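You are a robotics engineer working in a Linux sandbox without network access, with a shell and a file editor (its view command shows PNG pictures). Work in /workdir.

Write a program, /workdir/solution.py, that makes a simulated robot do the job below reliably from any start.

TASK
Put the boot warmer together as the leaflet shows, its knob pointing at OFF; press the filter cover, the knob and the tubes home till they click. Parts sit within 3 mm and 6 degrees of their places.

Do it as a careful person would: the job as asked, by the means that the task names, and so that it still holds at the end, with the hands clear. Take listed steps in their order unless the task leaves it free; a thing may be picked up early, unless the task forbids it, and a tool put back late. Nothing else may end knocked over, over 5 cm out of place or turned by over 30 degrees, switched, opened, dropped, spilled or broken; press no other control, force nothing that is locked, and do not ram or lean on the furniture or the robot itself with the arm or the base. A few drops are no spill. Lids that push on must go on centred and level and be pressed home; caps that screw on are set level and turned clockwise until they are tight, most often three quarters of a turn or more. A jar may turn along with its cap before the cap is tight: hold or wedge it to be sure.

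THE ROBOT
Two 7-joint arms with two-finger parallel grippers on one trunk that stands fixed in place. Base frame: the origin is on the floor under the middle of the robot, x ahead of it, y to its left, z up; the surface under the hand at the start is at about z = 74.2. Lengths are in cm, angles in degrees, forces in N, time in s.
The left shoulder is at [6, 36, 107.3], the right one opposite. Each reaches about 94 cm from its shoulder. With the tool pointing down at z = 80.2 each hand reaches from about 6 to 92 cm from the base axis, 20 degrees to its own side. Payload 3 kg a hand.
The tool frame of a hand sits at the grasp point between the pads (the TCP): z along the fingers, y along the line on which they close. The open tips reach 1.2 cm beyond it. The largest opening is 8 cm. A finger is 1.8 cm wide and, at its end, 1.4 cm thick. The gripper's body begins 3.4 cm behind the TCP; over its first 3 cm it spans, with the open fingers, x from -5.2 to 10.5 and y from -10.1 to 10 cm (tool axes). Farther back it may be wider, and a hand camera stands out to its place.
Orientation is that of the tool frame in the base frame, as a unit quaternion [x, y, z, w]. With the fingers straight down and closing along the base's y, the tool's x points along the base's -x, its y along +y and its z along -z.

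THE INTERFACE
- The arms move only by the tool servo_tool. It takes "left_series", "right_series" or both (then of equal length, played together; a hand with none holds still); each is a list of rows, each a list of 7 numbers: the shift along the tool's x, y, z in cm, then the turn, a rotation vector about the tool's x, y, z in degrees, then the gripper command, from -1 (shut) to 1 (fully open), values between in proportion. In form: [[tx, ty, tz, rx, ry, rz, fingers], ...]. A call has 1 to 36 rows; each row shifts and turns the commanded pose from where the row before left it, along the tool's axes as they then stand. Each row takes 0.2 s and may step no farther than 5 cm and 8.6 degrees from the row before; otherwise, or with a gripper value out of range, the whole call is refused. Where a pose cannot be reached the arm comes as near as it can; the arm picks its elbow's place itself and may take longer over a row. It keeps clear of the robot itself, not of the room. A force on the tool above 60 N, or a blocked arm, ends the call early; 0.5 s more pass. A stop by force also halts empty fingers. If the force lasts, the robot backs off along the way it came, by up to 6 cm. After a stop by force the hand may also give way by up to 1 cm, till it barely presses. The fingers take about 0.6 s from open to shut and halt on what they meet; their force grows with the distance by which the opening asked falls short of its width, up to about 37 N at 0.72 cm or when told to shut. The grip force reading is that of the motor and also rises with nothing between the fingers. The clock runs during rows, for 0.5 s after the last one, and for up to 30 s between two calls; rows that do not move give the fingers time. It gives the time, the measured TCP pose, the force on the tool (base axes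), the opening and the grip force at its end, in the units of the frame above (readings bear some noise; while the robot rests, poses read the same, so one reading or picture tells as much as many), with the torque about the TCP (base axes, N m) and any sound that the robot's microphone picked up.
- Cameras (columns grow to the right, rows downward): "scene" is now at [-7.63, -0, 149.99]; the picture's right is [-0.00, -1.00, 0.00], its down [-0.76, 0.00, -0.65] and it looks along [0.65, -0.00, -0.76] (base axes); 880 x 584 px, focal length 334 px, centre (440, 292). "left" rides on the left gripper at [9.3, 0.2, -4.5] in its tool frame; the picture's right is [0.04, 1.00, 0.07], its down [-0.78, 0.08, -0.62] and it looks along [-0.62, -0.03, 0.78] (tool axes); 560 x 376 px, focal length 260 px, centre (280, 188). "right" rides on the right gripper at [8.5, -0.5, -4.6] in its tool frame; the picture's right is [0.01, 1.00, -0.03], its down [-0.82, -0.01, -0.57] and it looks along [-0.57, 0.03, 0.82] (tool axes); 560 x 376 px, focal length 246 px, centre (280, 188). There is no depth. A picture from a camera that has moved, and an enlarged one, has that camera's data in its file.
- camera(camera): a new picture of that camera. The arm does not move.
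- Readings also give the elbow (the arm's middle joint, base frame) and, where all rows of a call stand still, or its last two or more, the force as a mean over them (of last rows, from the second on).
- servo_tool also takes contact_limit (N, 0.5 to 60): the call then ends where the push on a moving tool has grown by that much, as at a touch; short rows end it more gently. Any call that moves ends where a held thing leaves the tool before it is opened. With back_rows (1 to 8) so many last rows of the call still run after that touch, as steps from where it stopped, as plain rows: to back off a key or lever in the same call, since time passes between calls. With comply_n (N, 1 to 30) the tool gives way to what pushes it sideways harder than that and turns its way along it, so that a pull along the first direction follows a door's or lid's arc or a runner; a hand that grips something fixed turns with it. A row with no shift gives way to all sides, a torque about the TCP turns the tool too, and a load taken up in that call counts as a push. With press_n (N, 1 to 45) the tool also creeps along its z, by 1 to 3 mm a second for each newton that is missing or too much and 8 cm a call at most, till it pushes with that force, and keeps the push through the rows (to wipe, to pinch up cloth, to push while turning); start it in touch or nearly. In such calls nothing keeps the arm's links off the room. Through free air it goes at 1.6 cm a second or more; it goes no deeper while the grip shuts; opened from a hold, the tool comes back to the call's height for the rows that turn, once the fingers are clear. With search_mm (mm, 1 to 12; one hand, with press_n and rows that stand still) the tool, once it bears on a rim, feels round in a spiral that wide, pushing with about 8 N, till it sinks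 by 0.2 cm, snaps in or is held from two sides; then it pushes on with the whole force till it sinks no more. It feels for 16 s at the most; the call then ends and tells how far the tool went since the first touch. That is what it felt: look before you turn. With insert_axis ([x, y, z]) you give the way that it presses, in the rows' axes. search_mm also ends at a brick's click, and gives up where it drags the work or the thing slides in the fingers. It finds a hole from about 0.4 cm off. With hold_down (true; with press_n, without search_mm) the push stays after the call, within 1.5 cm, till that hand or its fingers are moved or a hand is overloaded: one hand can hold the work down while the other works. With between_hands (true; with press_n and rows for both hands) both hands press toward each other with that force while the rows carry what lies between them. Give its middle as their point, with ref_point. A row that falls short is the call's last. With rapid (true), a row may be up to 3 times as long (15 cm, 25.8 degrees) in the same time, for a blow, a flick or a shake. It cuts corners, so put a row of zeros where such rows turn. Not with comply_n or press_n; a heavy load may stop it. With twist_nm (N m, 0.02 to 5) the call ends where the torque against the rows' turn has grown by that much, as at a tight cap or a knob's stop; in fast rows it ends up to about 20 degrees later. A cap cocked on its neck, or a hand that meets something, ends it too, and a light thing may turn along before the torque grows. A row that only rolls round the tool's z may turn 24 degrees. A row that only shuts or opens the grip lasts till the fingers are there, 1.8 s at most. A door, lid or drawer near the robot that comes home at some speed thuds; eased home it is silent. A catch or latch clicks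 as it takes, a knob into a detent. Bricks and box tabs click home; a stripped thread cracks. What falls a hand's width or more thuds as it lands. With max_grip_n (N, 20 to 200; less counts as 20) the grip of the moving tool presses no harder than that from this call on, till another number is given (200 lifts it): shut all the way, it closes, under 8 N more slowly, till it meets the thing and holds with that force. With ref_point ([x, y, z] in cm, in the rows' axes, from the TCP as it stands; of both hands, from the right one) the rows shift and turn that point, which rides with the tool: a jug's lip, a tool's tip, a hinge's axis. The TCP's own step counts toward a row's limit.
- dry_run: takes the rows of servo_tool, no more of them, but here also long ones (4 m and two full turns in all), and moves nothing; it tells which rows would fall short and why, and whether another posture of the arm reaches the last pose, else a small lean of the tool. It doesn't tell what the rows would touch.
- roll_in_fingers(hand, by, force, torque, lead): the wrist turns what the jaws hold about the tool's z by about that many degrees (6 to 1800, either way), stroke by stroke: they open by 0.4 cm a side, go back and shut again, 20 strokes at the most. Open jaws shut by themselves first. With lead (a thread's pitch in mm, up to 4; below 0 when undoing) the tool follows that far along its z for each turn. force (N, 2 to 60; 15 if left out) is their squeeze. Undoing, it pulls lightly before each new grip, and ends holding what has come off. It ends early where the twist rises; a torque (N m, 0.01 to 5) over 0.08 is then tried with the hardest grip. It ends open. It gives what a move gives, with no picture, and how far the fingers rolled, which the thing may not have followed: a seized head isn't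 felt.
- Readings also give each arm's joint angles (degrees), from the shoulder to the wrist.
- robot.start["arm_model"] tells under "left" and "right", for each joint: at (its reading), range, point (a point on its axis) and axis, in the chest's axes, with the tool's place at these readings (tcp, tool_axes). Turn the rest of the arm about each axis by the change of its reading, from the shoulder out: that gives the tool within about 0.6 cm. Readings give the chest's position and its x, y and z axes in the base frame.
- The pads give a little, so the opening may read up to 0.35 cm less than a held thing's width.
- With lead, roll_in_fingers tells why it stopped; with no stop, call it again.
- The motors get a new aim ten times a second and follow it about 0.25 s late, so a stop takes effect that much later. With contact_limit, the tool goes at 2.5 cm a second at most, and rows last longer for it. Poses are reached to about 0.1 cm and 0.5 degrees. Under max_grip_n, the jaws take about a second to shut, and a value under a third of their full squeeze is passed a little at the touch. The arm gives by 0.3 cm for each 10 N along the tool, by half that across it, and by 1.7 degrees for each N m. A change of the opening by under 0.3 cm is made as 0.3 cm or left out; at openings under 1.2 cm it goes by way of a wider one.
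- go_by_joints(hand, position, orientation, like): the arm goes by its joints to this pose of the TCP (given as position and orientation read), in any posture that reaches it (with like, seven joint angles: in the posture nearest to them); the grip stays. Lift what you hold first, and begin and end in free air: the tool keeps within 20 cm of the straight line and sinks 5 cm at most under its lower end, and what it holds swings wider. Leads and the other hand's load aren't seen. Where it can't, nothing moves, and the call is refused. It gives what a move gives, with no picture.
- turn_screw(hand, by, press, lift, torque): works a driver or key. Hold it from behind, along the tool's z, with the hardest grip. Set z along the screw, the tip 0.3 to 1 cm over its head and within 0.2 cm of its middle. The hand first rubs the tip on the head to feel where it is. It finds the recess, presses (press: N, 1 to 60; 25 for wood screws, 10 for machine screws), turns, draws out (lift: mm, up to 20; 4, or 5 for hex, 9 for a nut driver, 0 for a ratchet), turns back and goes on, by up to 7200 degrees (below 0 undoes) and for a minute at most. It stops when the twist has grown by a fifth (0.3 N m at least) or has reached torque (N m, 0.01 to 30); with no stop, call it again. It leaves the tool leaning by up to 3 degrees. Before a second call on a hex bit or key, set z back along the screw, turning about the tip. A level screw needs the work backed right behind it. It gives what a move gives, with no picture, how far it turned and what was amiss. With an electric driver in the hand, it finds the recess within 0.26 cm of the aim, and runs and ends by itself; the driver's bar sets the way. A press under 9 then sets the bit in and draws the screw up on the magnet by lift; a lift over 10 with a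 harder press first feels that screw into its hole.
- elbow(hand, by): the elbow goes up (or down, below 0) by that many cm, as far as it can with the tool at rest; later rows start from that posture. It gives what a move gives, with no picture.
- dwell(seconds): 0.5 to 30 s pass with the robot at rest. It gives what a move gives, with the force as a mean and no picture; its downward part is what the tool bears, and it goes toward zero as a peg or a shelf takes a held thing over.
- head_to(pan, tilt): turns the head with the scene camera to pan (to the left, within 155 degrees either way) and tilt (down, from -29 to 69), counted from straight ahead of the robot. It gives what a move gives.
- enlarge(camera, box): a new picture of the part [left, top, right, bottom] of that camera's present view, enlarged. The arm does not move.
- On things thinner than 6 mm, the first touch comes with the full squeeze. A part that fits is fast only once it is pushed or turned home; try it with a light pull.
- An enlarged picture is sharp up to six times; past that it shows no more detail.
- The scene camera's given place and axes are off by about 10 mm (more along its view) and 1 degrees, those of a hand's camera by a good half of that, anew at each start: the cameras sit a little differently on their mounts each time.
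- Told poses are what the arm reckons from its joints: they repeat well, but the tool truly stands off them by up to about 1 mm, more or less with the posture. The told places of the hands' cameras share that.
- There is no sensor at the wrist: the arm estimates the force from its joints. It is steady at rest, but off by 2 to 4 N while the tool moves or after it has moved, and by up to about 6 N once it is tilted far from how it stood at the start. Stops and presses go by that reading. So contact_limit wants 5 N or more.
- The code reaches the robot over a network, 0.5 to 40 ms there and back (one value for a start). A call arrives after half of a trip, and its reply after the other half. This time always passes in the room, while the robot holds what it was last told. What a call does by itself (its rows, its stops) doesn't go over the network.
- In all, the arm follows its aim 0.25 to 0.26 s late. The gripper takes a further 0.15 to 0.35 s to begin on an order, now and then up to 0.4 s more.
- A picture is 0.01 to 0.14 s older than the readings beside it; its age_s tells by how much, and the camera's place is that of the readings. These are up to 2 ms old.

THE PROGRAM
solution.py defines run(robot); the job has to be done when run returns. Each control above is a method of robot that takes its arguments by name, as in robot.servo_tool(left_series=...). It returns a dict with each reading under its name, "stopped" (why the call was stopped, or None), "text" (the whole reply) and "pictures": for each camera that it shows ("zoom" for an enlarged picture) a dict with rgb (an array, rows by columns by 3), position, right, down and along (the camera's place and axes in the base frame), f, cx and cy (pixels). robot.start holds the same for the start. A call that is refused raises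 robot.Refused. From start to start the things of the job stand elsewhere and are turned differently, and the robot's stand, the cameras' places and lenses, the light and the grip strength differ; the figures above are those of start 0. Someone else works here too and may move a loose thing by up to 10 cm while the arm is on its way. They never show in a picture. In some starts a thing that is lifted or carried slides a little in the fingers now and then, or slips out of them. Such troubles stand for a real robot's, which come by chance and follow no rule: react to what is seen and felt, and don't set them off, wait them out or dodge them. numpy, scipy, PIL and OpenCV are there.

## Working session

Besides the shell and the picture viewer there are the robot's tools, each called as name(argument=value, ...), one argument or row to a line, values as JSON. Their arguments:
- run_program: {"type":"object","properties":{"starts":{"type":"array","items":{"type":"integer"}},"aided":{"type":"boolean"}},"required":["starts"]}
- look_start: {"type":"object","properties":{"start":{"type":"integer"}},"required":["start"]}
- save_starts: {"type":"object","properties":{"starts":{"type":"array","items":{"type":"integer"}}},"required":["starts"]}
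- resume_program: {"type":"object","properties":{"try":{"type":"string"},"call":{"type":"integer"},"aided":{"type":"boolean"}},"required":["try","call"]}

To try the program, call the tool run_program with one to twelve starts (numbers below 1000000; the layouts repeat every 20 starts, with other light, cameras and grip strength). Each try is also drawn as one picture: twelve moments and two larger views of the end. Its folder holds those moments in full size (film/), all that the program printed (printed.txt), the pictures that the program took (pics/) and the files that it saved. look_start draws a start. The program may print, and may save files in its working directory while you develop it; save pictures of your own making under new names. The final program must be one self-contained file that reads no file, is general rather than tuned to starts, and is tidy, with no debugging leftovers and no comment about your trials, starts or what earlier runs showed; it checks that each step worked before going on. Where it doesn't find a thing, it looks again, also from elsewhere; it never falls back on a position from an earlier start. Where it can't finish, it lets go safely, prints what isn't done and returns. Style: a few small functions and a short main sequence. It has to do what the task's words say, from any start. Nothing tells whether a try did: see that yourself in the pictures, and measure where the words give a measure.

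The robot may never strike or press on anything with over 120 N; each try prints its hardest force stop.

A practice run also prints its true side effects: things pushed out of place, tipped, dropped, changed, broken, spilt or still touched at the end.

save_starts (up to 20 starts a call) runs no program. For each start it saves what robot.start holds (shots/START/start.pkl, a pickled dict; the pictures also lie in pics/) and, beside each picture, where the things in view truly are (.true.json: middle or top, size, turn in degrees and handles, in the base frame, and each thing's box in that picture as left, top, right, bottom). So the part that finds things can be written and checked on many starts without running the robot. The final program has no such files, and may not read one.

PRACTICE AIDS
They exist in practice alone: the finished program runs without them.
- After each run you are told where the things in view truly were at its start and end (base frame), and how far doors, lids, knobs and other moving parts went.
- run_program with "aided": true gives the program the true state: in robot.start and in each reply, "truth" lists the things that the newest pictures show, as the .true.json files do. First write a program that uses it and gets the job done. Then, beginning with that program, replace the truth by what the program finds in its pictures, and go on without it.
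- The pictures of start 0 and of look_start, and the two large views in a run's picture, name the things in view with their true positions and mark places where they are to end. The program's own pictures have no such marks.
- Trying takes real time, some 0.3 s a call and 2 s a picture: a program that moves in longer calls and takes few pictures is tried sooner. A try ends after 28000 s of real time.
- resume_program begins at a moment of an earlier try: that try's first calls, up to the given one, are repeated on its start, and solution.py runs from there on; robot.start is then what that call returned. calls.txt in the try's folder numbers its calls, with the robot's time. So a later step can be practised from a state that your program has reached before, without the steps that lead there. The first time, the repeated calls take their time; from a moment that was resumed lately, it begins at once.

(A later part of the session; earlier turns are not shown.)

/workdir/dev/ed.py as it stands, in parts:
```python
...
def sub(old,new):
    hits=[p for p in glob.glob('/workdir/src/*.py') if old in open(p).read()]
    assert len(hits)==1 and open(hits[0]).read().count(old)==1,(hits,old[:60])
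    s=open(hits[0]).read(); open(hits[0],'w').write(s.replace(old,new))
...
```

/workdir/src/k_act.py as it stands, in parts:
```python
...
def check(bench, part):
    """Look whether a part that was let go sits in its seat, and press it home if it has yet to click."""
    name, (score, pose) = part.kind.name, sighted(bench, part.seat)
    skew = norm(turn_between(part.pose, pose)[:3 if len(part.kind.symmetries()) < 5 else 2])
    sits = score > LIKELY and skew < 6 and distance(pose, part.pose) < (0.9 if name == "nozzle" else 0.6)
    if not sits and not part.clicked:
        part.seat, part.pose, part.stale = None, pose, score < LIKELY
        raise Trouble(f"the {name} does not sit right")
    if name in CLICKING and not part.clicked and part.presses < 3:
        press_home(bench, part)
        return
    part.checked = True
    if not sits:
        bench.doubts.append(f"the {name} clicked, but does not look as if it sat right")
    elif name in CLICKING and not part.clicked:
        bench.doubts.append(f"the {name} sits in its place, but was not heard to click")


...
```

```bash
cd /workdir && cat src/l_way.py src/m_main.py; cat dev/debug.py dev/drop.py; cat build.sh
```

```text
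# ---------------------------------------------------------------- making way

NEAR = 25
Push = namedtuple("Push", "cost part opening start way")


def fitting(bench, parts, seats):
    """The best transfer of one of these parts to one of these seats, or None."""
    targets = [seat_target(bench, seat) for seat in seats]
    return cheapest(plan for part in parts if (plan := transfer(bench, part, targets)))


def fits_in_its_turn(bench, part):
    """Whether the part can be brought to its seat with room to spare, once the parts before it are fitted."""
    seats = [seat for seat in bench.open_seats() if seat.name == part.kind.name]
    for seat in seats:
        later = bench.supposing(filled=set(SEATS[:SEATS.index(seats[-1]) + 1]) - {seat})
        wary = later.supposing()
        wary.clutter = bench.clutter + [body.grown(1.2) for body in bench.leaflets + [t.body for t in later.fitted]]
        if not any(picks(wary, part)) or not (part.kind.name == "nozzle" or fitting(later, [part], [seat])):
            return False
    return True


def free_spots(bench, part, count=8):
    """The most open places of the table."""
    spots = np.array([spot for spot in square(bench.centre, WORK_RADIUS, 2) if bench.has_footing(spot, 2.5)])
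    room = least_gaps(bench.clutter + bench.bodies(part), spots + UP) - 0.05 * norm(spots - bench.centre)
    for _ in range(count):
        if room.max() > 2:
            yield spots[room.argmax()]
            room[norm(spots - spots[room.argmax()]) < 8] = 0


def resting_places(bench, part):
    """The part as it could be set down elsewhere."""
    kind = part.kind
    for spot, (rest, period) in itertools.product(free_spots(bench, part), RESTS[kind.name]):
        for yaw in range(0, 360 if kind.name == "knob" else max(period, 1), 45):
            moved = Thing(kind, kind.resting(turn(z=yaw) @ rest, spot))
            if least_gaps(bench.clutter + bench.bodies(part), moved.corners).min() > 1.5:
                yield moved


def removal(bench, part, wanted):
    """A transfer of the part to a spot from which it can be fitted, out of the wanted part's way, or None."""
    for moved in resting_places(bench, part) if any(picks(bench, part)) else []:
        out_of_the_way = part is wanted or distance(moved.pose, wanted.pose) > NEAR
        plan = out_of_the_way and transfer(bench, part, [table_target(bench.supposing(part), moved)])
        if plan and fits_in_its_turn(bench.supposing(part, moved), moved):
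            return plan
    return None


def pushes(bench, part):
    """The ways to push a part along or across its length with the fingertips."""
    heading, others = heading_of(part), bench.clutter + bench.bodies(part)
    along, across, _ = axes = turn(z=heading)[:3, :3].T
    half_length, half_width, half_height = (part.kind.half_extent(axis @ part.pose[:3, :3]) for axis in axes)
    opening = float(np.clip(half_length - 1.5, 1.3, OPEN))
    reaches = (along, half_length + opening / 2 + 2.8, [0]), (across, half_width + 1.4, [-opening / 2, 0, opening / 2])
    for sign, (axis, reach, offsets) in itertools.product((1, -1), reaches):
        tools = [shift(*place_of(part.pose) - sign * axis * reach + offset * along + level * UP) @ pointing_down(heading + yaw, pitch)
                 for offset in offsets for level in (0.8, half_height + 0.2) for yaw in (90, 270) for pitch in range(-24, 25, 6)]
        starts = [workable(stations(arm, bench.obstacles(), tools, opening)) for arm in bench.arms]
        for way in sign * axis * np.array([[3], [4.5], [7], [11], [16], [21]]):
            swept = part.corners[::5] + subdivided([0 * way, way], step=2)[1:, None]
            if least_gaps(others, swept).min() < 0.3 or not bench.has_footing(place_of(part.pose) + way, 0.3):
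                break
            starts = [workable(stations(found[0].arm, bench.obstacles(part), [start.tool for start in found], opening,
                                        (way, way + HOVER * UP))) for found in starts if found]
            if start := cheapest(itertools.chain(*starts)):
                yield Push(start.cost + norm(way) / 3, part, opening, start, way)


def after_push(bench, plan):
    """The bench and the part as they would be after this push."""
    moved = Thing(plan.part.kind, shift(*plan.way - 0.6 * unit(plan.way)) @ plan.part.pose)
    return bench.supposing(plan.part, moved), moved


def freeing_push(bench, part):
    """The first of one or two pushes after which the part can be taken, or None."""
    firsts = workable(pushes(bench, part)) if np.ptp(part.corners[:, 2]) < 5 else []
    singles = ((plan, after_push(bench, plan)) for plan in firsts)
    pairs = ((plan, after_push(state[0], then)) for plan in firsts for state in [after_push(bench, plan)]
             for then in pushes(*state) if abs(unit(then.way) @ unit(plan.way)) < 0.5)
    if any(picks(bench, part)):
        return next((plan for plan, state in singles if fits_in_its_turn(*state)), None)
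    return next((plan for plan, state in itertools.chain(singles, pairs) if any(picks(*state))), None)


def remedies(bench, wanted):
    """Plans, or None for each that cannot be made, that bring this part nearer to being taken: the best first."""
    near = sorted((part for part in bench.loose() if 0 < distance(part.pose, wanted.pose) < NEAR),
                  key=lambda part: distance(part.pose, wanted.pose))
    yield removal(bench, wanted, wanted)
    yield from (removal(bench, part, wanted) for part in near if any(picks(bench.supposing(part), wanted)))
    yield freeing_push(bench, wanted)
    yield from (removal(bench, part, wanted) for part in near)


def make_way(bench, parts):
    """Move one thing so that one of these parts can be brought to its seat, or else have another look at them."""
    plan = next((plan for part in parts for plan in remedies(bench, part) if plan), None)
    if isinstance(plan, Push):
        push(bench, plan)
    elif plan:
        pick(bench, plan)
        set_down(bench, plan.pick.arm, plan.target)
    else:
        bench.parts = [part for part in bench.parts if part not in parts]
        look_from_above(bench, *{part.kind.name for part in parts})
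        raise Trouble(f"no way was found to take the {parts[0].kind.name}")


# ---------------------------------------------------------------- the job

ROUNDS = 20


def next_move(bench, foresee):
    """Check the part that was fitted last, or fit the next one of the leaflet, or do one thing that this needs first."""
    if unchecked := [part for part in bench.fitted if not part.checked]:
        return check(bench, unchecked[0])
    seats = bench.next_seats()
    name = seats[0].name
    look_from_above(bench, *bench.kinds)
    if not bench.loose(name):
        raise Trouble(f"no {name} is to be seen")
    if foresee and name == "tube" and len(seats) == 2:
        if shut_in := [part for part in bench.loose() if not fits_in_its_turn(bench, part)]:
            return make_way(bench, shut_in)
    plan = fitting(bench, bench.loose(name), seats)
    if not plan:
        return make_way(bench, bench.loose(name))
    pick(bench, plan)
    return fit(bench, plan.pick.arm, plan.target.seat)


def empty_hands(bench):
    """Set down whatever a hand still holds: where it lay, or else on a free spot of the table."""
    for arm in bench.arms:
        if part := arm.load:
            places = [part] * bench.is_on_table(part) + list(resting_places(bench, part))
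            targets = (table_target(bench, place, height) for height in (0, 1, 3) for place in places)
            if target := next((target for target in targets if placings(arm, [arm.hold], arm.width, target)[0]), None):
                set_down(bench, arm, target)


def fit_next(bench):
    """Tell whether one more part could be fitted."""
    before = bench.progress()
    for round_ in range(ROUNDS):
        went_well = attempt(next_move, bench, round_ < ROUNDS // 2)
        bench.setbacks = 0 if went_well else bench.setbacks + 1
        if bench.progress() > before:
            return True
        attempt(empty_hands, bench)
        attempt(look_round, bench)
    return False


def run(robot):
    bench = Bench(robot)
    if not any(attempt(get_bearings, bench) for _ in range(3)):
        print("Not done: the base could not be located, so nothing was fitted.")
        return
    while bench.progress() < len(SEATS) and fit_next(bench):
        pass
    done = [part.seat for part in bench.fitted if part.checked]
    faults = bench.doubts + [f"a {seat.name} is not fitted" for seat in SEATS if seat not in done]
    print(f"Not done: {'; '.join(faults)}." if faults else "The boot warmer is put together.")


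# ================= practice logging (not part of the final program)
import pickle as _pk, time as _time, traceback as _tb
np.set_printoptions(precision=2, suppress=True, linewidth=200)
_N = {'boot warmer base': 'base', 'felt filter': 'felt', 'filter cover': 'cover', 'timer knob': 'knob', 'air tube': 'tube', 'drip cup': 'cup', 'nozzle': 'nozzle'}
_S = dict(n=0, truth=[], pic=None, log=[], bench=None, depth=0, calls=[])
import builtins as _b
def print(*a):
    with open('my.txt', 'a') as f: _b.print(f"[{_S['n']}]", *a, file=f)
    if str(a[0]).startswith(('Not done', 'The boot', 'Trace', 'real')): _b.print(*a)
_p = print
_call = Link.call
def _logged(self, control, **kw):
    _S['n'] += 1
    r = _call(self, control, **kw)
    if r.get('pictures'):
        _S['pic'] = list(r['pictures'].values())[0]; _S['truth'] = r.get('truth', [])
    hand = kw.get('hand') or ('left' if 'left_series' in kw else 'right')
    opts = {k: v for k, v in kw.items() if k in ('contact_limit', 'press_n', 'search_mm')}
    heard = re.findall('heard:.*', r['text'])
    odd = [l[:110] for l in r['text'].split('\n') if not re.match(r'(time_s|left_|right_|chest|head pan|heard|stops so far|stopped|\w+ joints allow)', l) and control in ('servo_tool', 'go_by_joints') and l.strip()]
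    line = f"{control} {hand[0]} {opts} {(r.get('stopped') or '').split(';')[0][-60:]} {heard} pos {r.get(hand + '_position')} F {r.get(hand + '_ft_force')} w {r.get(hand + '_grip_width')}"
    _S['calls'].append(f"[{_S['n']}] t={r.get('time_s')} " + (line + ' | '.join(odd) if 'camera' not in kw else control + ' ' + kw['camera']))
    if (r.get('stopped') and 'as was asked' not in r['stopped']) or heard or control == 'go_by_joints' or 'search_mm' in opts: _p('!', line)
    return r
Link.call = _logged
def _true(name, pose):
    c = [t for t in _S['truth'] if _N.get(t['name']) == name and 'centre' in t]
    return min(c, key=lambda t: norm(np.array(t['centre']) - place_of(pose))) if c else None
def _err(name, pose):
    t = _true(name, pose)
    if not t: return ''
    per = {'felt': 180, 'cover': 180, 'knob': 360, 'base': 360}.get(name)
    return f"err {place_of(pose) - t['centre']} tilt {tilt_of(pose):.1f}/{t['tilt']}" + (f" yaw {wrap(yaw_of(pose) - t['yaw'], per):.1f}" if per else '')
def _snap(tag, camera, things, **more):
    b = _S['bench']
    pic = dict(_S['pic']); pic['rgb'] = cv2.imencode('.png', pic['rgb'])[1]
    _S['log'].append(dict(n=_S['n'], tag=tag, pic=pic, cam=camera.name, cor=camera.correction, tone=camera.table_tone, truth=_S['truth'], things=things, scale=b.base.kind.scale,
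                          base=b.base.pose, parts=[(p.kind.name, p.pose, p.seat and SEATS.index(p.seat)) for p in b.parts], leaflets=[tuple(x) for x in b.leaflets], clutter=[tuple(x) for x in b.clutter],
                          tool=camera.arm and camera.arm.pose, width=camera.arm and camera.arm.width, **more))
def _wrap(name, before=None, after=None):
    f = globals()[name]
    def g(*a, **k):
        memo = before(*a, **k) if before else None
        _S['scores'] = []; r = None
        try:
            r = f(*a, **k); return r
        finally:
            if after:
                try: after(r, memo, *a, **k)
                except Exception: _tb.print_exc()
    globals()[name] = g
_settled = settled
def settled(*a, **k):
    r = _settled(*a, **k); _S.setdefault('scores', []).append(r[0]); return r
_sc = lambda: f"s{max(_S['scores'], default=0):.2f}"
def _a(r, m, b, pose, views, h=None): _S['bench'] = b; _p('calibrate', h, f'scale {b.base.kind.scale:.3f}', place_of(b.base.pose), _err('base', b.base.pose), [(round(sum(t['size'][:2]) / 32, 3), t['foot_top_z']) for t in _S['truth'] if _N.get(t['name']) == 'base'], f'table {b.centre[2]:.2f}')
_wrap('calibrate', after=_a)
def _a(r, m, b):
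    _S['pic'], _S['truth'] = _S['wide']
    bad = [f"{p.kind.name} {_err(p.kind.name, p.pose)}" for p in b.parts + [b.base] if (t := _true(p.kind.name, p.pose)) and norm(place_of(p.pose) - t['centre']) > (.45 if p.seat or p is b.base else .7)]
    miss = [n for n in b.kinds if b.missing(n)]
    if bad or miss or not b.fitted: _p('look_round missing', miss, 'bad', bad, 'clutter', len(b.clutter))
    _snap('round', b.scene, [(p.kind.name, p.pose) for p in b.parts + [b.base]])
_wrap('track_base', lambda b, view: _S.update(wide=(_S['pic'], _S['truth'])))
_wrap('look_round', after=_a)
def _a(r, m, b, view, c, rad):
    if rad < WORK_RADIUS:
        _p('above', [n for n in b.kinds if b.missing(n)]); _snap('above', min(b.arms, key=lambda a: distance(a.pose, view.pose)).camera, [(p.kind.name, p.pose) for p in b.parts], centre=c, radius=rad)
_wrap('add_parts', after=_a)
_wrap('pick', lambda b, plan: _p('PICK', plan.part.kind.name, plan.pick.arm.hand, f'cost {plan.cost:.1f} lean {180 - tilt_of(plan.pick.tool):.0f}', place_of(plan.part.pose), 'to seat' if plan.target.seat else 'AWAY'))
_wrap('push', lambda b, plan: _p('PUSH', plan.part.kind.name, plan.way))
def _a(r, m, b, arm, part): _p(' close', _sc(), 'moved', place_of(part.pose) - place_of(m), _err(part.kind.name, part.pose)); _snap('close', arm.camera, [(part.kind.name, part.pose)], before=m)
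_wrap('look_closely', lambda b, arm, part: part.pose, _a)
def _a(r, m, arm, view):
    _p(' hold', _sc(), f'w {arm.width}', 'slid', place_of(arm.hold) - place_of(m), m[:3, :3] @ turn_between(m, arm.hold), _err(arm.load.kind.name, arm.pose @ arm.hold)); _snap('hold', arm.camera, [(arm.load.kind.name, arm.pose @ arm.hold)], before=m)
_wrap('measure_hold', lambda arm, view: arm.hold, _a)
def _a(r, m, b, seat, view):
    _p(' seat', _sc(), r is not None and (place_of(r) - place_of(b.seat_pose(seat)), turn_between(b.seat_pose(seat), r)))
_wrap('seat_in_view', after=_a)
_wrap('lower_into', after=lambda r, m, b, arm, seat, tool: _p(' lowered', place_of(arm.pose) - place_of(tool)))
def _a(r, m, b, seat, cam):
    _p(' sighted', seat.name, cam.name, f's{r[0]:.2f} shown {r[2]:.2f}', 'off', place_of(r[1]) - place_of(b.seat_pose(seat)), turn_between(b.seat_pose(seat), r[1]).round(1), _err(seat.name, r[1])); _snap('inspect', cam, [(seat.name, r[1])], seat=SEATS.index(seat))
_wrap('seen_in_seat', after=_a)
_wrap('check', after=lambda r, m, b, part: _p(' inspect', part.checked))
_wrap('press_home', after=lambda r, m, b, part: _p(' pressed', part.clicked))
for _name in ('firm_hold', 'light_hold'): _wrap(_name, after=lambda r, *a: _S['scores'].append(r[0]))
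def _a(r, m, arm, obstacles):
    d = arm.joints - arm.kinematics.solve([arm.parking])[0][0]
    if not m: _S['calls'].append(f'parked {arm.hand} {d.round()}')
_wrap('park', lambda arm, obstacles: arm.is_at(arm.parking, 1), _a)
def _verdict():
    _S['bench'].link.call('camera', camera='scene')
    T = [t for t in _S['truth'] if t['name'] in _N]
    base = [t for t in T if _N[t['name']] == 'base']
    if not base: return
    base = base[0]; sc = sum(base['size'][:2]) / 32; out = []
    for seat in SEATS:
        goal = shift(*base['centre'][:2], base['foot_top_z'][0]) @ turn(z=base['yaw']) @ shift(*np.r_[seat.spot, seat.floor] * sc + Kind(seat.name, sc).middle)
        t = _true(seat.name, goal)
        if not t: out.append(seat.name + ' unseen'); continue
        d = norm(place_of(goal) - t['centre']); per = {'felt': 180, 'cover': 180, 'knob': 360}.get(seat.name, 1e-3)
        a = max(abs(wrap(t['tilt'], 180)), abs(wrap(t['yaw'] - base['yaw'], per)))
        if d > 0.25 or a > 2.5: out.append(f'{seat.name} {d:.2f} {a:.0f}')
    _p('VERDICT', out, 'clicks', _S['bench'].link.clicks)
_run = run
def run(robot):
    t0 = _time.time()
    try: _run(robot)
    except Exception: print(_tb.format_exc())
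    finally:
        try: _verdict()
        except Exception: print(_tb.format_exc())
        _pk.dump(_S['log'], open('log.pkl', 'wb')); open('mycalls.txt', 'w').write('\n'.join(_S['calls'])); print(f'real {_time.time() - t0:.0f} s, cpu {_time.process_time():.0f}')


# ---- practice: let parts fall on their way
ROUNDS = 9
_D = dict(armed=False, done=set(), rng=None)
_carry = carry
def carry(bench, arm, target):
    if _D['rng'] is None: _D['rng'] = np.random.default_rng(int(bench.base.kind.scale * 1e5))
    key = bench.progress()
    _D['armed'] = target.seat and key not in _D['done'] and _D['rng'].random() < 0.8 and arm.hand + '_series'
    _D['name'] = arm.load.kind.name
    if target.seat: _D['done'].add(key)
    try: return _carry(bench, arm, target)
    finally: _D['armed'] = False
_call2 = Link.call
def _dropping(self, control, **kw):
    if _D['armed'] and _D['armed'] in kw:
        key = _D['armed']; _D['armed'] = False; rows = kw[key]; k = int(len(rows) * _D['rng'].random() ** 1.3)
        kw[key] = (rows[:k] + [r[:6] + [min(1, self.readings[key[:-6] + 'grip_width'] / 4 - 0.85)] for r in (rows[k:] + [[0.] * 7] * 4)[:4]])[:36]
        r = _call2(self, control, **kw); _call2(self, 'dwell', seconds=1.5)
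        _p('DROP', _D['name'], r[key[:-6] + 'position']); _D['tell'] = True
        return dict(r, stopped='the held thing left the tool')
    return _call2(self, control, **kw)
Link.call = _dropping
def _a(r, m, b):
    if _D.pop('tell', None):
        fitted = [place_of(p.pose) for p in b.fitted]
        _p('LANDED', _D['name'], 'missing' * b.missing(_D['name']), [(apply(inverse(b.on_base((0, 0), 0)), t['centre']).round(1).tolist(), t['tilt']) for t in _S['wide'][1] if _N.get(t['name']) == _D['name'] and all(norm(f - t['centre']) > 1 for f in fitted)])
_wrap('look_round', after=_a)
#!/bin/bash
cd /workdir; cat src/*.py $@ > solution.py; python3 -m pyflakes solution.py 2>/dev/null | head; python3 -c "import ast;ast.parse(open('solution.py').read())"; wc -l solution.py
```

```bash
cd /workdir/dev && cat ed.py sum.sh && python3 - <<'EOF'
from ed import *
sub('''(0.9 if name == "nozzle" else 0.6)''', '''(0.95 if name in ("cup", "nozzle") else 0.6)''')
EOF
cd .. && ./build.sh dev/debug.py
```

```text
import re,glob,textwrap
def sub(old,new):
    hits=[p for p in glob.glob('/workdir/src/*.py') if old in open(p).read()]
    assert len(hits)==1 and open(hits[0]).read().count(old)==1,(hits,old[:60])
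    s=open(hits[0]).read(); open(hits[0],'w').write(s.replace(old,new))
def redef(new,name=None):
    """replace a top-level function/class, or a method if the text is indented"""
    new=new.strip('\n'); ind=re.match(' *',new).group() if new else ''
    name=name or re.search(r'(?:def|class) (\w+)',new).group(1)
    pat=r'^%s(?:def|class) %s\b.*?(?=^\n%s|\Z)'%(ind,name,'(?:    [@d]|\n)' if ind else '\n')
    hits=[(p,m) for p in glob.glob('/workdir/src/*.py') for m in re.finditer(pat,open(p).read(),re.S|re.M)]
    assert len(hits)==1,(name,len(hits))
    p,m=hits[0]; s=open(p).read()
    open(p,'w').write(s[:m.start()]+new+'\n'+s[m.end():] if new else s[:m.start()]+s[m.end()+2:])
#!/bin/bash
# short digest of runs
for d in /workdir/runs/$1*; do echo "== $(basename $d)"; python3 - $d <<'PY'
import re,sys
out=[]
for l in open(sys.argv[1]+'/my.txt'):
    l=l.rstrip(); m=re.match(r'\[(\d+)\] +(.*)',l)
    if not m: out.append('\n'+l); continue
    n,t=m.groups()
    if t.startswith('PICK'): w=t.split(); out.append(f"{n}:{w[1][:3]}{w[2][0].upper()}{w[6]}"+('>away' if 'AWAY' in t else ''))
    elif t.startswith('LANDED'): out.append(f'\n {n} {t}')
    elif 'slipped' in t or 'go_by_joints' in t or ('thud' in t and 'left the' not in t): pass
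    elif 'search_mm' in t and 'snap' not in t: out.append('srch')
    elif t.startswith('PUSH'): out.append(f"{n}:{t}")
    elif t.startswith('Setback'): out.append(f"!{n} {t[9:70]}")
    elif t.startswith('inspect'): out.append('ok' if 'True' in t else '')
    elif t.startswith('look_round') and 'missing [] bad []' not in t:
        s=re.sub(r" tilt.*?'|'| clutter.*|missing \[\] | bad \[\]","",t[11:])[:90]
        key=re.sub(r'[-\d. ]','',s)
        if key!=globals().get('last'): out.append(f"<{n} {s}>")
        last=key
    elif t.startswith('! ') and 'snap' not in t: out.append(f"({n} {t[2:].split(' pos')[0]})")
    elif t.startswith(('Not done','The boot','real','Trace','VERDICT')): out.append(f"{n} "+t[:120])
print(' '.join(out))
PY
done
2016 solution.py
```

run_program(
  starts=[100,115,111,107,109,104,112,101,113,119,105,116],
  aided=true,
)

```text
start 100: the program ran to its end; ended at 730 s after 273 calls; force stops 0; side effects: none; picture: runs/036_start100/film.png
truly, at the start (base frame, cm): boot warmer base middle [64.1, 10.3, 77.6], turned 4.0 degrees; felt filter middle [54.7, 22.7, 75.0], turned 134.0 degrees; drip cup middle [67.7, -8.0, 75.0], turned 165.0 degrees; nozzle middle [58.5, 32.0, 77.5], turned 91.0 degrees; drip cup middle [69.8, -17.0, 75.0], turned 147.0 degrees; nozzle middle [48.4, 5.9, 77.5], turned -45.0 degrees; filter cover middle [56.8, -4.7, 75.3], turned 80.0 degrees; timer knob middle [75.7, 34.0, 75.0], turned -122.0 degrees; air tube middle [62.6, 39.2, 75.9], turned 100.0 degrees; air tube middle [57.6, -16.7, 75.9], turned -62.0 degrees; worn sole brush middle [60.2, 46.4, 76.3], turned -80.0 degrees
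truly, at the end (base frame, cm): boot warmer base middle [64.1, 10.3, 77.6], turned 5.0 degrees; felt filter middle [60.3, 6.5, 79.8], turned -176.0 degrees; drip cup middle [69.5, 14.1, 81.8], turned -146.0 degrees; nozzle middle [69.6, 14.0, 94.8], turned 139.0 degrees; drip cup middle [58.0, 13.1, 81.8], turned 163.0 degrees; nozzle middle [58.1, 13.1, 94.8], turned 23.0 degrees; filter cover middle [60.2, 6.4, 80.1], turned 5.0 degrees; timer knob middle [69.0, 6.9, 79.9], turned 4.0 degrees; air tube middle [69.6, 14.0, 86.0], turned 95.0 degrees; air tube middle [58.1, 13.1, 86.0], turned -71.0 degrees; thumb nut middle [52.3, 66.8, 77.6], turned -89.0 degrees
truly, parts that move: light switch rocker turns from -7 (shut) to 7 (open) degrees: 7 at the start, 7 to 7 on the way, 7 at the end
The boot warmer is put together.
real 683 s, cpu 89

start 115: the program ran to its end; ended at 730 s after 269 calls; force stops 0; side effects: none; picture: runs/036_start115/film.png
truly, at the start (base frame, cm): boot warmer base middle [48.0, -14.7, 78.0], turned -17.0 degrees; felt filter middle [30.5, 3.3, 75.0], turned -45.0 degrees; drip cup middle [48.5, 13.0, 75.0], turned 69.0 degrees; nozzle middle [44.4, 0.8, 77.9], turned 59.0 degrees; drip cup middle [39.9, -34.9, 75.0], turned -80.0 degrees; nozzle middle [33.4, -26.7, 77.9], turned -142.0 degrees; filter cover middle [29.2, -13.3, 75.3], turned 58.0 degrees; timer knob middle [25.4, -40.0, 75.0], turned 71.0 degrees; air tube middle [61.3, 9.0, 76.0], turned 130.0 degrees; air tube middle [46.7, -27.1, 82.0], turned 26.0 degrees; worn sole brush middle [52.7, 22.5, 76.2], turned -87.0 degrees; leaflet middle [81.2, 38.9, 88.3], turned -96.0 degrees; thumb nut middle [59.2, 38.4, 77.5], turned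 -97.0 degrees; boot scraper middle [49.5, 39.6, 78.9], turned -97.0 degrees; new sole brush middle [49.5, 39.6, 77.0], turned -97.0 degrees; leaflet middle [79.1, -21.2, 88.3], turned -94.0 degrees
truly, at the end (base frame, cm): boot warmer base middle [48.7, -13.7, 78.0], turned -10.0 degrees; felt filter middle [43.3, -16.8, 80.5], turned -9.0 degrees; drip cup middle [55.8, -11.1, 82.8], turned 69.0 degrees; nozzle middle [55.7, -11.2, 97.5], turned 58.0 degrees; drip cup middle [43.0, -8.8, 82.8], turned -109.0 degrees; nozzle middle [43.0, -8.8, 97.5], turned -44.0 degrees; filter cover middle [43.3, -16.8, 80.8], turned -10.0 degrees; timer knob middle [53.1, -18.8, 80.5], turned -11.0 degrees; air tube middle [55.8, -11.2, 87.5], turned 71.0 degrees; air tube middle [42.9, -8.8, 87.5], turned 39.0 degrees; thumb nut middle [39.7, 40.7, 77.5], turned -97.0 degrees; boot scraper middle [49.5, 39.6, 78.9], turned -97.0 degrees; new sole brush middle [49.5, 39.6, 77.0], turned -97.0 degrees
The boot warmer is put together.
real 689 s, cpu 100

start 111: the program ran to its end; ended at 1047 s after 386 calls; force stops 0; side effects: none; picture: runs/036_start111/film.png
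truly, at the start (base frame, cm): boot warmer base middle [66.8, 5.0, 77.9], turned -165.0 degrees; felt filter middle [59.4, -25.5, 75.3], turned -159.0 degrees; drip cup middle [55.4, 18.6, 75.2], turned -115.0 degrees; nozzle middle [46.9, 13.9, 77.8], turned 34.0 degrees; drip cup middle [75.8, -11.0, 75.2], turned 9.0 degrees; nozzle middle [67.9, -29.9, 77.8], turned -136.0 degrees; filter cover middle [58.8, -8.8, 75.5], turned -9.0 degrees; timer knob middle [58.0, -33.4, 75.3], turned -2.0 degrees; air tube middle [72.8, 21.2, 76.1], turned 61.0 degrees; air tube middle [79.1, -26.4, 76.1], turned -174.0 degrees; worn sole brush middle [56.2, 30.1, 76.5], turned -76.0 degrees; boot scraper middle [52.6, 50.1, 79.1], turned -87.0 degrees; thumb nut middle [43.1, 49.5, 77.8], turned -87.0 degrees; new sole brush middle [52.6, 50.1, 77.2], turned -87.0 degrees; thumb nut middle [62.1, 50.6, 77.8], turned -87.0 degrees
truly, at the end (base frame, cm): boot warmer base middle [66.4, 5.1, 77.9], turned -166.0 degrees; felt filter middle [69.7, 9.5, 80.2], turned -166.0 degrees; drip cup middle [61.6, 0.3, 82.2], turned -116.0 degrees; nozzle middle [72.9, 3.2, 95.4], turned 34.0 degrees; drip cup middle [72.9, 3.2, 82.2], turned -14.0 degrees; nozzle middle [61.6, 0.3, 95.4], turned -87.0 degrees; filter cover middle [69.7, 9.6, 80.4], turned 13.0 degrees; timer knob middle [60.9, 7.6, 80.2], turned -166.0 degrees; air tube middle [72.9, 3.2, 86.4], turned 76.0 degrees; air tube middle [61.6, 0.3, 86.4], turned -76.0 degrees; thumb nut middle [43.1, 49.5, 77.8], turned -87.0 degrees; boot scraper middle [52.6, 50.1, 79.1], turned -87.0 degrees; new sole brush middle [52.6, 50.1, 77.2], turned -87.0 degrees; thumb nut middle [62.1, 50.6, 77.8], turned -87.0 degrees
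truly, parts that move: light switch rocker turns from -7 (shut) to 7 (open) degrees: 7 at the start, 7 to 7 on the way, 7 at the end
The boot warmer is put together.
real 856 s, cpu 124

start 107: the program ran to its end; ended at 679 s after 272 calls; force stops 0; side effects: none; picture: runs/036_start107/film.png
truly, at the start (base frame, cm): boot warmer base middle [67.6, 0.8, 77.8], turned -132.0 degrees; felt filter middle [46.0, 10.5, 75.1], turned 57.0 degrees; drip cup middle [48.0, -6.3, 75.0], turned 148.0 degrees; nozzle middle [54.3, 7.9, 77.7], turned -36.0 degrees; drip cup middle [67.1, -21.5, 75.0], turned -24.0 degrees; nozzle middle [60.7, -23.1, 77.7], turned 7.0 degrees; filter cover middle [65.6, 28.9, 75.3], turned 140.0 degrees; timer knob middle [76.2, -18.6, 75.1], turned -98.0 degrees; air tube middle [53.3, 28.4, 75.9], turned -92.0 degrees; air tube middle [49.7, -20.9, 75.9], turned 142.0 degrees; worn sole brush middle [66.0, 40.8, 76.3], turned -107.0 degrees
truly, at the end (base frame, cm): boot warmer base middle [67.6, 0.9, 77.8], turned -132.0 degrees; felt filter middle [67.7, 6.5, 80.1], turned 49.0 degrees; drip cup middle [66.1, -5.9, 82.1], turned 145.0 degrees; nozzle middle [66.2, -5.9, 95.6], turned -89.0 degrees; drip cup middle [74.1, 3.0, 82.1], turned 80.0 degrees; nozzle middle [74.1, 3.0, 95.6], turned 52.0 degrees; filter cover middle [67.7, 6.5, 80.3], turned 48.0 degrees; timer knob middle [61.5, -0.2, 80.1], turned -132.0 degrees; air tube middle [66.2, -5.9, 86.4], turned 94.0 degrees; air tube middle [74.1, 3.0, 86.4], turned -102.0 degrees; thumb nut middle [52.4, 62.8, 77.7], turned -102.0 degrees; boot scraper middle [61.9, 60.7, 79.0], turned -102.0 degrees
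truly, parts that move: light switch rocker turns from -7 (shut) to 7 (open) degrees: 7 at the start, 7 to 7 on the way, 7 at the end
The boot warmer is put together.
real 688 s, cpu 85

start 109: the program ran to its end; ended at 659 s after 255 calls; force stops 0; side effects: none; picture: runs/036_start109/film.png
truly, at the start (base frame, cm): boot warmer base middle [57.1, -9.2, 77.5], turned 6.0 degrees; felt filter middle [48.0, 14.3, 74.8], turned 111.0 degrees; drip cup middle [59.9, 5.6, 74.7], turned 51.0 degrees; nozzle middle [70.5, 18.4, 77.4], turned -91.0 degrees; drip cup middle [38.1, -10.5, 74.7], turned -94.0 degrees; nozzle middle [38.0, -19.8, 77.4], turned 52.0 degrees; filter cover middle [46.1, 3.0, 75.0], turned 43.0 degrees; timer knob middle [60.6, -34.1, 74.8], turned -140.0 degrees; air tube middle [49.5, 22.7, 75.6], turned 177.0 degrees; air tube middle [44.7, -27.9, 75.6], turned -1.0 degrees; worn sole brush middle [59.0, 31.3, 76.0], turned -92.0 degrees; thumb nut middle [61.4, 47.8, 77.4], turned -105.0 degrees; boot scraper middle [51.9, 50.3, 78.7], turned -105.0 degrees; new sole brush middle [51.9, 50.3, 76.8], turned -105.0 degrees; thumb nut middle [42.3, 52.8, 77.4], turned -105.0 degrees; leaflet middle [84.8, 50.9, 88.1], turned -91.0 degrees
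truly, at the end (base frame, cm): boot warmer base middle [57.1, -9.6, 77.5], turned 4.0 degrees; felt filter middle [53.0, -13.7, 79.9], turned 4.0 degrees; drip cup middle [50.8, -6.4, 82.0], turned 16.0 degrees; nozzle middle [63.0, -5.7, 95.8], turned -72.0 degrees; drip cup middle [62.9, -5.6, 82.0], turned -14.0 degrees; nozzle middle [50.8, -6.5, 95.8], turned 72.0 degrees; filter cover middle [53.0, -13.6, 80.2], turned 4.0 degrees; timer knob middle [62.3, -13.2, 79.9], turned -8.0 degrees; air tube middle [63.0, -5.6, 86.4], turned -86.0 degrees; air tube middle [50.8, -6.5, 86.4], turned -87.0 degrees; thumb nut middle [42.3, 52.8, 77.4], turned -105.0 degrees; boot scraper middle [51.9, 50.3, 78.7], turned -105.0 degrees; new sole brush middle [51.9, 50.3, 76.8], turned -105.0 degrees; thumb nut middle [61.4, 47.8, 77.4], turned -105.0 degrees
truly, parts that move: light switch rocker turns from -7 (shut) to 7 (open) degrees: 7 at the start, 7 to 7 on the way, 7 at the end
Not done: the knob clicked, but does not look as if it sat right.
real 669 s, cpu 84

start 104: the program ran to its end; ended at 718 s after 276 calls; force stops 1, the hardest at 64 N; side effects: none; picture: runs/036_start104/film.png
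truly, at the start (base frame, cm): boot warmer base middle [66.6, -18.6, 77.5], turned 163.0 degrees; felt filter middle [79.0, 10.9, 74.6], turned 114.0 degrees; drip cup middle [50.0, 15.3, 74.6], turned 49.0 degrees; nozzle middle [67.2, -0.3, 77.4], turned -116.0 degrees; drip cup middle [45.4, -8.4, 74.6], turned -103.0 degrees; nozzle middle [44.1, -25.4, 77.4], turned -170.0 degrees; filter cover middle [56.1, 1.1, 74.9], turned 127.0 degrees; timer knob middle [56.3, -27.2, 74.6], turned -19.0 degrees; air tube middle [61.5, 21.9, 75.6], turned -178.0 degrees; air tube middle [69.5, 10.6, 81.4], turned -86.0 degrees; worn sole brush middle [63.5, 35.4, 75.9], turned -89.0 degrees; boot scraper middle [64.3, 53.7, 78.6], turned -90.0 degrees; thumb nut middle [54.4, 53.6, 77.2], turned -90.0 degrees; new sole brush middle [64.3, 53.7, 76.6], turned -90.0 degrees; thumb nut middle [74.3, 53.7, 77.2], turned -90.0 degrees
truly, at the end (base frame, cm): boot warmer base middle [66.6, -18.6, 77.5], turned 163.0 degrees; felt filter middle [72.2, -16.3, 80.0], turned 163.0 degrees; drip cup middle [71.6, -24.0, 82.2], turned -7.0 degrees; nozzle middle [71.7, -23.9, 96.5], turned -146.0 degrees; drip cup middle [59.4, -20.3, 82.2], turned -164.0 degrees; nozzle middle [59.4, -20.3, 96.5], turned -108.0 degrees; filter cover middle [72.1, -16.2, 80.2], turned -16.0 degrees; timer knob middle [62.9, -13.2, 80.0], turned 163.0 degrees; air tube middle [71.6, -23.9, 86.8], turned 134.0 degrees; air tube middle [59.4, -20.3, 86.8], turned -74.0 degrees; thumb nut middle [54.4, 53.6, 77.2], turned -90.0 degrees
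truly, parts that move: light switch rocker turns from -7 (shut) to 7 (open) degrees: 7 at the start, 7 to 7 on the way, 7 at the end
The boot warmer is put together.
real 707 s, cpu 101

start 112: the program ran to its end; ended at 896 s after 284 calls; force stops 0; side effects: none; picture: runs/036_start112/film.png
truly, at the start (base frame, cm): boot warmer base middle [65.4, 14.9, 77.5], turned -95.0 degrees; felt filter middle [46.0, 35.6, 74.9], turned -101.0 degrees; drip cup middle [63.4, -13.2, 74.8], turned 150.0 degrees; nozzle middle [55.9, 34.9, 77.5], turned -94.0 degrees; drip cup middle [50.6, -9.4, 74.8], turned -80.0 degrees; nozzle middle [63.9, -2.2, 77.5], turned -18.0 degrees; filter cover middle [81.8, -7.7, 75.1], turned 157.0 degrees; timer knob middle [72.0, 33.6, 74.9], turned -173.0 degrees; air tube middle [71.9, 39.6, 75.7], turned -82.0 degrees; air tube middle [83.3, 4.7, 75.7], turned 169.0 degrees; worn sole brush middle [63.4, 50.4, 76.1], turned -87.0 degrees
truly, at the end (base frame, cm): boot warmer base middle [65.4, 14.9, 77.5], turned -95.0 degrees; felt filter middle [60.8, 19.6, 80.4], turned -95.0 degrees; drip cup middle [63.4, -13.2, 74.8], turned 150.0 degrees; nozzle middle [49.3, 2.8, 77.5], turned -172.0 degrees; drip cup middle [50.6, -9.4, 74.8], turned -80.0 degrees; nozzle middle [63.9, -2.2, 77.5], turned -18.0 degrees; filter cover middle [81.8, -7.7, 75.1], turned 157.0 degrees; timer knob middle [49.2, 42.9, 74.9], turned -1.0 degrees; air tube middle [71.9, 39.6, 75.7], turned -82.0 degrees; air tube middle [83.3, 4.7, 75.7], turned 169.0 degrees; thumb nut middle [46.5, 64.2, 77.4], turned -85.0 degrees; boot scraper middle [56.1, 65.1, 78.7], turned -85.0 degrees; new sole brush middle [56.1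, 65.1, 76.9], turned -85.0 degrees
truly, parts that move: light switch rocker turns from -7 (shut) to 7 (open) degrees: 7 at the start, 7 to 7 on the way, 7 at the end
Not done: a felt is not fitted; a cover is not fitted; a knob is not fitted; a tube is not fitted; a tube is not fitted; a cup is not fitted; a cup is not fitted; a nozzle is not fitted; a nozzle is not fitted.
real 897 s, cpu 291

start 101: the program ran to its end; ended at 677 s after 262 calls; force stops 0; side effects: none; picture: runs/036_start101/film.png
truly, at the start (base frame, cm): boot warmer base middle [56.8, -14.4, 77.2], turned -7.0 degrees; felt filter middle [46.9, -28.8, 74.5], turned 38.0 degrees; drip cup middle [38.2, -9.3, 74.4], turned 163.0 degrees; nozzle middle [67.1, 4.5, 77.1], turned 177.0 degrees; drip cup middle [51.5, 18.0, 74.4], turned -166.0 degrees; nozzle middle [30.8, -32.6, 77.1], turned -36.0 degrees; filter cover middle [57.9, -28.3, 74.7], turned -148.0 degrees; timer knob middle [32.1, -11.8, 74.5], turned 118.0 degrees; air tube middle [47.5, 6.4, 75.4], turned -24.0 degrees; air tube middle [39.8, -38.0, 75.4], turned 85.0 degrees; worn sole brush middle [54.7, 27.4, 75.7], turned -106.0 degrees; thumb nut middle [63.4, 41.2, 77.0], turned -112.0 degrees; leaflet middle [80.9, -16.2, 87.6], turned -94.0 degrees; light switch rocker middle [97.3, 4.5, 123.9], turned to 7.0 degrees (shut -7.0, open 7.0); boot scraper middle [54.6, 44.7, 78.3], turned -112.0 degrees; new sole brush middle [54.6, 44.7, 76.4], turned -112.0 degrees
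truly, at the end (base frame, cm): boot warmer base middle [56.8, -14.4, 77.2], turned -7.0 degrees; felt filter middle [52.1, -17.5, 79.5], turned 173.0 degrees; drip cup middle [51.2, -10.2, 81.6], turned 142.0 degrees; nozzle middle [51.2, -10.2, 95.2], turned 110.0 degrees; drip cup middle [63.2, -11.7, 81.6], turned -146.0 degrees; nozzle middle [63.2, -11.7, 95.2], turned -18.0 degrees; filter cover middle [52.0, -17.6, 79.8], turned -7.0 degrees; timer knob middle [61.1, -18.9, 79.5], turned -7.0 degrees; air tube middle [51.2, -10.3, 86.0], turned 82.0 degrees; air tube middle [63.2, -11.7, 86.0], turned -82.0 degrees; thumb nut middle [45.7, 48.2, 77.0], turned -112.0 degrees; boot scraper middle [54.6, 44.7, 78.3], turned -112.0 degrees; new sole brush middle [54.6, 44.7, 76.4], turned -112.0 degrees
truly, parts that move: light switch rocker turns from -7 (shut) to 7 (open) degrees: 7 at the start, 7 to 7 on the way, 7 at the end
The boot warmer is put together.
real 668 s, cpu 78

start 113: the program ran to its end; ended at 679 s after 261 calls; force stops 0; side effects: none; picture: runs/036_start113/film.png
truly, at the start (base frame, cm): boot warmer base middle [62.7, 3.3, 77.6], turned -82.0 degrees; felt filter middle [57.5, 19.9, 74.9], turned 55.0 degrees; drip cup middle [44.8, 14.6, 74.9], turned -64.0 degrees; nozzle middle [60.3, 29.1, 77.6], turned -97.0 degrees; drip cup middle [50.0, -23.4, 74.9], turned -149.0 degrees; nozzle middle [74.8, 6.5, 77.6], turned 125.0 degrees; filter cover middle [47.4, -6.0, 75.2], turned -158.0 degrees; timer knob middle [53.7, -12.3, 74.9], turned -98.0 degrees; air tube middle [70.1, 27.4, 75.8], turned -171.0 degrees; air tube middle [66.4, -18.5, 75.8], turned 73.0 degrees; worn sole brush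 middle [50.4, 37.6, 76.2], turned -82.0 degrees; leaflet middle [90.9, 0.0, 86.8], turned -80.0 degrees; thumb nut middle [41.0, 53.4, 77.5], turned -63.0 degrees
truly, at the end (base frame, cm): boot warmer base middle [62.7, 3.3, 77.6], turned -82.0 degrees; felt filter middle [58.4, 7.1, 80.0], turned 98.0 degrees; drip cup middle [67.1, -2.2, 82.0], turned -82.0 degrees; nozzle middle [67.0, -2.1, 95.6], turned -123.0 degrees; drip cup middle [65.4, 9.7, 82.0], turned -111.0 degrees; nozzle middle [65.3, 9.8, 95.6], turned 56.0 degrees; filter cover middle [58.5, 7.1, 80.2], turned -81.0 degrees; timer knob middle [59.6, -2.0, 80.0], turned -82.0 degrees; air tube middle [65.3, 9.8, 86.4], turned 68.0 degrees; air tube middle [67.1, -2.1, 86.4], turned -81.0 degrees; thumb nut middle [41.0, 53.4, 77.5], turned -63.0 degrees; boot scraper middle [49.8, 57.9, 78.9], turned -63.0 degrees; new sole brush middle [49.8, 57.9, 77.0], turned -63.0 degrees; worn sole brush middle [50.4, 37.6, 76.2], turned -82.0 degrees; thumb nut middle [58.7, 62.4, 77.5], turned -63.0 degrees
truly, parts that move: light switch rocker turns from -7 (shut) to 7 (open) degrees: 7 at the start, 7 to 7 on the way, 7 at the end
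The boot warmer is put together.
real 660 s, cpu 95

start 119: the program ran to its end; ended at 727 s after 285 calls; force stops 0; side effects: none; picture: runs/036_start119/film.png
truly, at the start (base frame, cm): boot warmer base middle [62.1, -9.0, 78.2], turned -102.0 degrees; felt filter middle [62.9, 9.1, 75.5], turned 105.0 degrees; drip cup middle [74.3, -16.8, 75.5], turned -103.0 degrees; nozzle middle [50.6, 10.0, 78.1], turned -9.0 degrees; drip cup middle [59.2, -30.3, 75.5], turned -98.0 degrees; nozzle middle [71.6, -39.8, 78.1], turned 30.0 degrees; filter cover middle [49.4, -8.9, 75.8], turned -7.0 degrees; timer knob middle [57.3, 20.8, 75.5], turned 96.0 degrees; air tube middle [76.5, 12.9, 76.4], turned -68.0 degrees; air tube middle [44.5, -33.7, 76.4], turned 142.0 degrees; worn sole brush middle [58.6, 27.3, 76.9], turned -90.0 degrees; boot scraper middle [56.5, 45.2, 79.6], turned -81.0 degrees; thumb nut middle [66.4, 46.8, 78.2], turned -81.0 degrees; new sole brush middle [56.5, 45.2, 77.6], turned -81.0 degrees; thumb nut middle [46.7, 43.6, 78.2], turned -81.0 degrees; leaflet middle [89.7, 46.5, 87.1], turned -90.0 degrees
truly, at the end (base frame, cm): boot warmer base middle [62.1, -9.0, 78.2], turned -102.0 degrees; felt filter middle [59.6, -4.1, 80.4], turned 78.0 degrees; drip cup middle [66.6, -4.1, 82.4], turned -77.0 degrees; nozzle middle [64.2, -15.3, 95.5], turned -49.0 degrees; drip cup middle [64.2, -15.4, 82.4], turned -77.0 degrees; nozzle middle [66.6, -4.1, 95.5], turned 41.0 degrees; filter cover middle [59.5, -4.2, 80.6], turned 78.0 degrees; timer knob middle [57.5, -12.8, 80.4], turned -101.0 degrees; air tube middle [64.2, -15.4, 86.6], turned -72.0 degrees; air tube middle [66.6, -4.1, 86.6],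 turned -87.0 degrees; thumb nut middle [46.7, 43.6, 78.2], turned -81.0 degrees; boot scraper middle [56.5, 45.2, 79.6], turned -81.0 degrees; new sole brush middle [56.5, 45.2, 77.6], turned -81.0 degrees
truly, parts that move: light switch rocker turns from -7 (shut) to 7 (open) degrees: 7 at the start, 7 to 7 on the way, 7 at the end
The boot warmer is put together.
real 691 s, cpu 85

start 105: the program ran to its end; ended at 671 s after 256 calls; force stops 0; side effects: none; picture: runs/036_start105/film.png
truly, at the start (base frame, cm): boot warmer base middle [58.4, 2.9, 78.2], turned 8.0 degrees; felt filter middle [45.7, 21.9, 75.5], turned 98.0 degrees; drip cup middle [66.2, -12.5, 75.5], turned -156.0 degrees; nozzle middle [69.0, 26.0, 78.1], turned 9.0 degrees; drip cup middle [71.4, -28.4, 75.5], turned 75.0 degrees; nozzle middle [42.6, -13.3, 78.1], turned 85.0 degrees; filter cover middle [56.6, -14.7, 75.7], turned -2.0 degrees; timer knob middle [54.2, 22.2, 75.5], turned -58.0 degrees; air tube middle [72.8, -11.8, 76.4], turned -73.0 degrees; air tube middle [56.7, -27.4, 76.4], turned -30.0 degrees; worn sole brush middle [55.3, 34.7, 76.8], turned -94.0 degrees; boot scraper middle [54.9, 55.0, 79.6], turned -88.0 degrees; thumb nut middle [44.8, 54.7, 78.2], turned -88.0 degrees; new sole brush middle [54.9, 55.0, 77.6], turned -88.0 degrees
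truly, at the end (base frame, cm): boot warmer base middle [58.6, 3.4, 78.2], turned 8.0 degrees; felt filter middle [54.8, -0.7, 80.5], turned 8.0 degrees; drip cup middle [52.2, 6.0, 82.5], turned -151.0 degrees; nozzle middle [64.0, 7.7, 95.9], turned -25.0 degrees; drip cup middle [63.9, 7.7, 82.5], turned 97.0 degrees; nozzle middle [52.2, 6.0, 95.9], turned 150.0 degrees; filter cover middle [54.8, -0.8, 80.7], turned 8.0 degrees; timer knob middle [63.8, 0.3, 80.5], turned 8.0 degrees; air tube middle [52.2, 6.0, 86.8], turned -141.0 degrees; air tube middle [64.0, 7.7, 86.8], turned -83.0 degrees; thumb nut middle [44.8, 54.7, 78.2], turned -88.0 degrees; boot scraper middle [54.9, 55.0, 79.6], turned -88.0 degrees; new sole brush middle [54.9, 55.0, 77.6], turned -88.0 degrees
The boot warmer is put together.
real 699 s, cpu 86

start 116: the program ran to its end; ended at 622 s after 238 calls; force stops 1, the hardest at 60 N; side effects: none; picture: runs/036_start116/film.png
truly, at the start (base frame, cm): boot warmer base middle [60.6, -19.8, 77.0], turned -95.0 degrees; felt filter middle [43.3, 21.8, 74.4], turned -154.0 degrees; drip cup middle [38.9, -14.8, 74.3], turned 150.0 degrees; nozzle middle [64.0, 12.1, 76.9], turned 156.0 degrees; drip cup middle [45.2, -20.7, 74.3], turned -19.0 degrees; nozzle middle [45.4, -13.3, 76.9], turned 133.0 degrees; filter cover middle [47.3, -31.2, 74.6], turned 97.0 degrees; timer knob middle [43.6, 9.0, 74.4], turned -99.0 degrees; air tube middle [53.3, -1.7, 75.2], turned 84.0 degrees; air tube middle [65.4, -40.0, 75.2], turned 35.0 degrees; worn sole brush middle [55.6, 30.0, 75.6], turned -96.0 degrees; leaflet middle [86.5, -4.2, 86.6], turned -91.0 degrees
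truly, at the end (base frame, cm): boot warmer base middle [60.2, -19.5, 77.0], turned -94.0 degrees; felt filter middle [57.0, -15.0, 79.3], turned -94.0 degrees; drip cup middle [64.0, -13.9, 81.3], turned 165.0 degrees; nozzle middle [64.0, -13.9, 94.5], turned 110.0 degrees; drip cup middle [63.2, -25.5, 81.3], turned 96.0 degrees; nozzle middle [63.2, -25.5, 94.5], turned 145.0 degrees; filter cover middle [56.9, -15.0, 79.5], turned 86.0 degrees; timer knob middle [56.1, -23.9, 79.3], turned -94.0 degrees; air tube middle [64.0, -13.9, 85.5], turned -94.0 degrees; air tube middle [63.2, -25.5, 85.5], turned -94.0 degrees; thumb nut middle [52.0, 48.5, 76.9], turned -101.0 degrees; boot scraper middle [61.6, 46.6, 78.3], turned -101.0 degrees
truly, parts that move: light switch rocker turns from -7 (shut) to 7 (open) degrees: 7 at the start, 7 to 7 on the way, 7 at the end
The boot warmer is put together.
real 636 s, cpu 72
```

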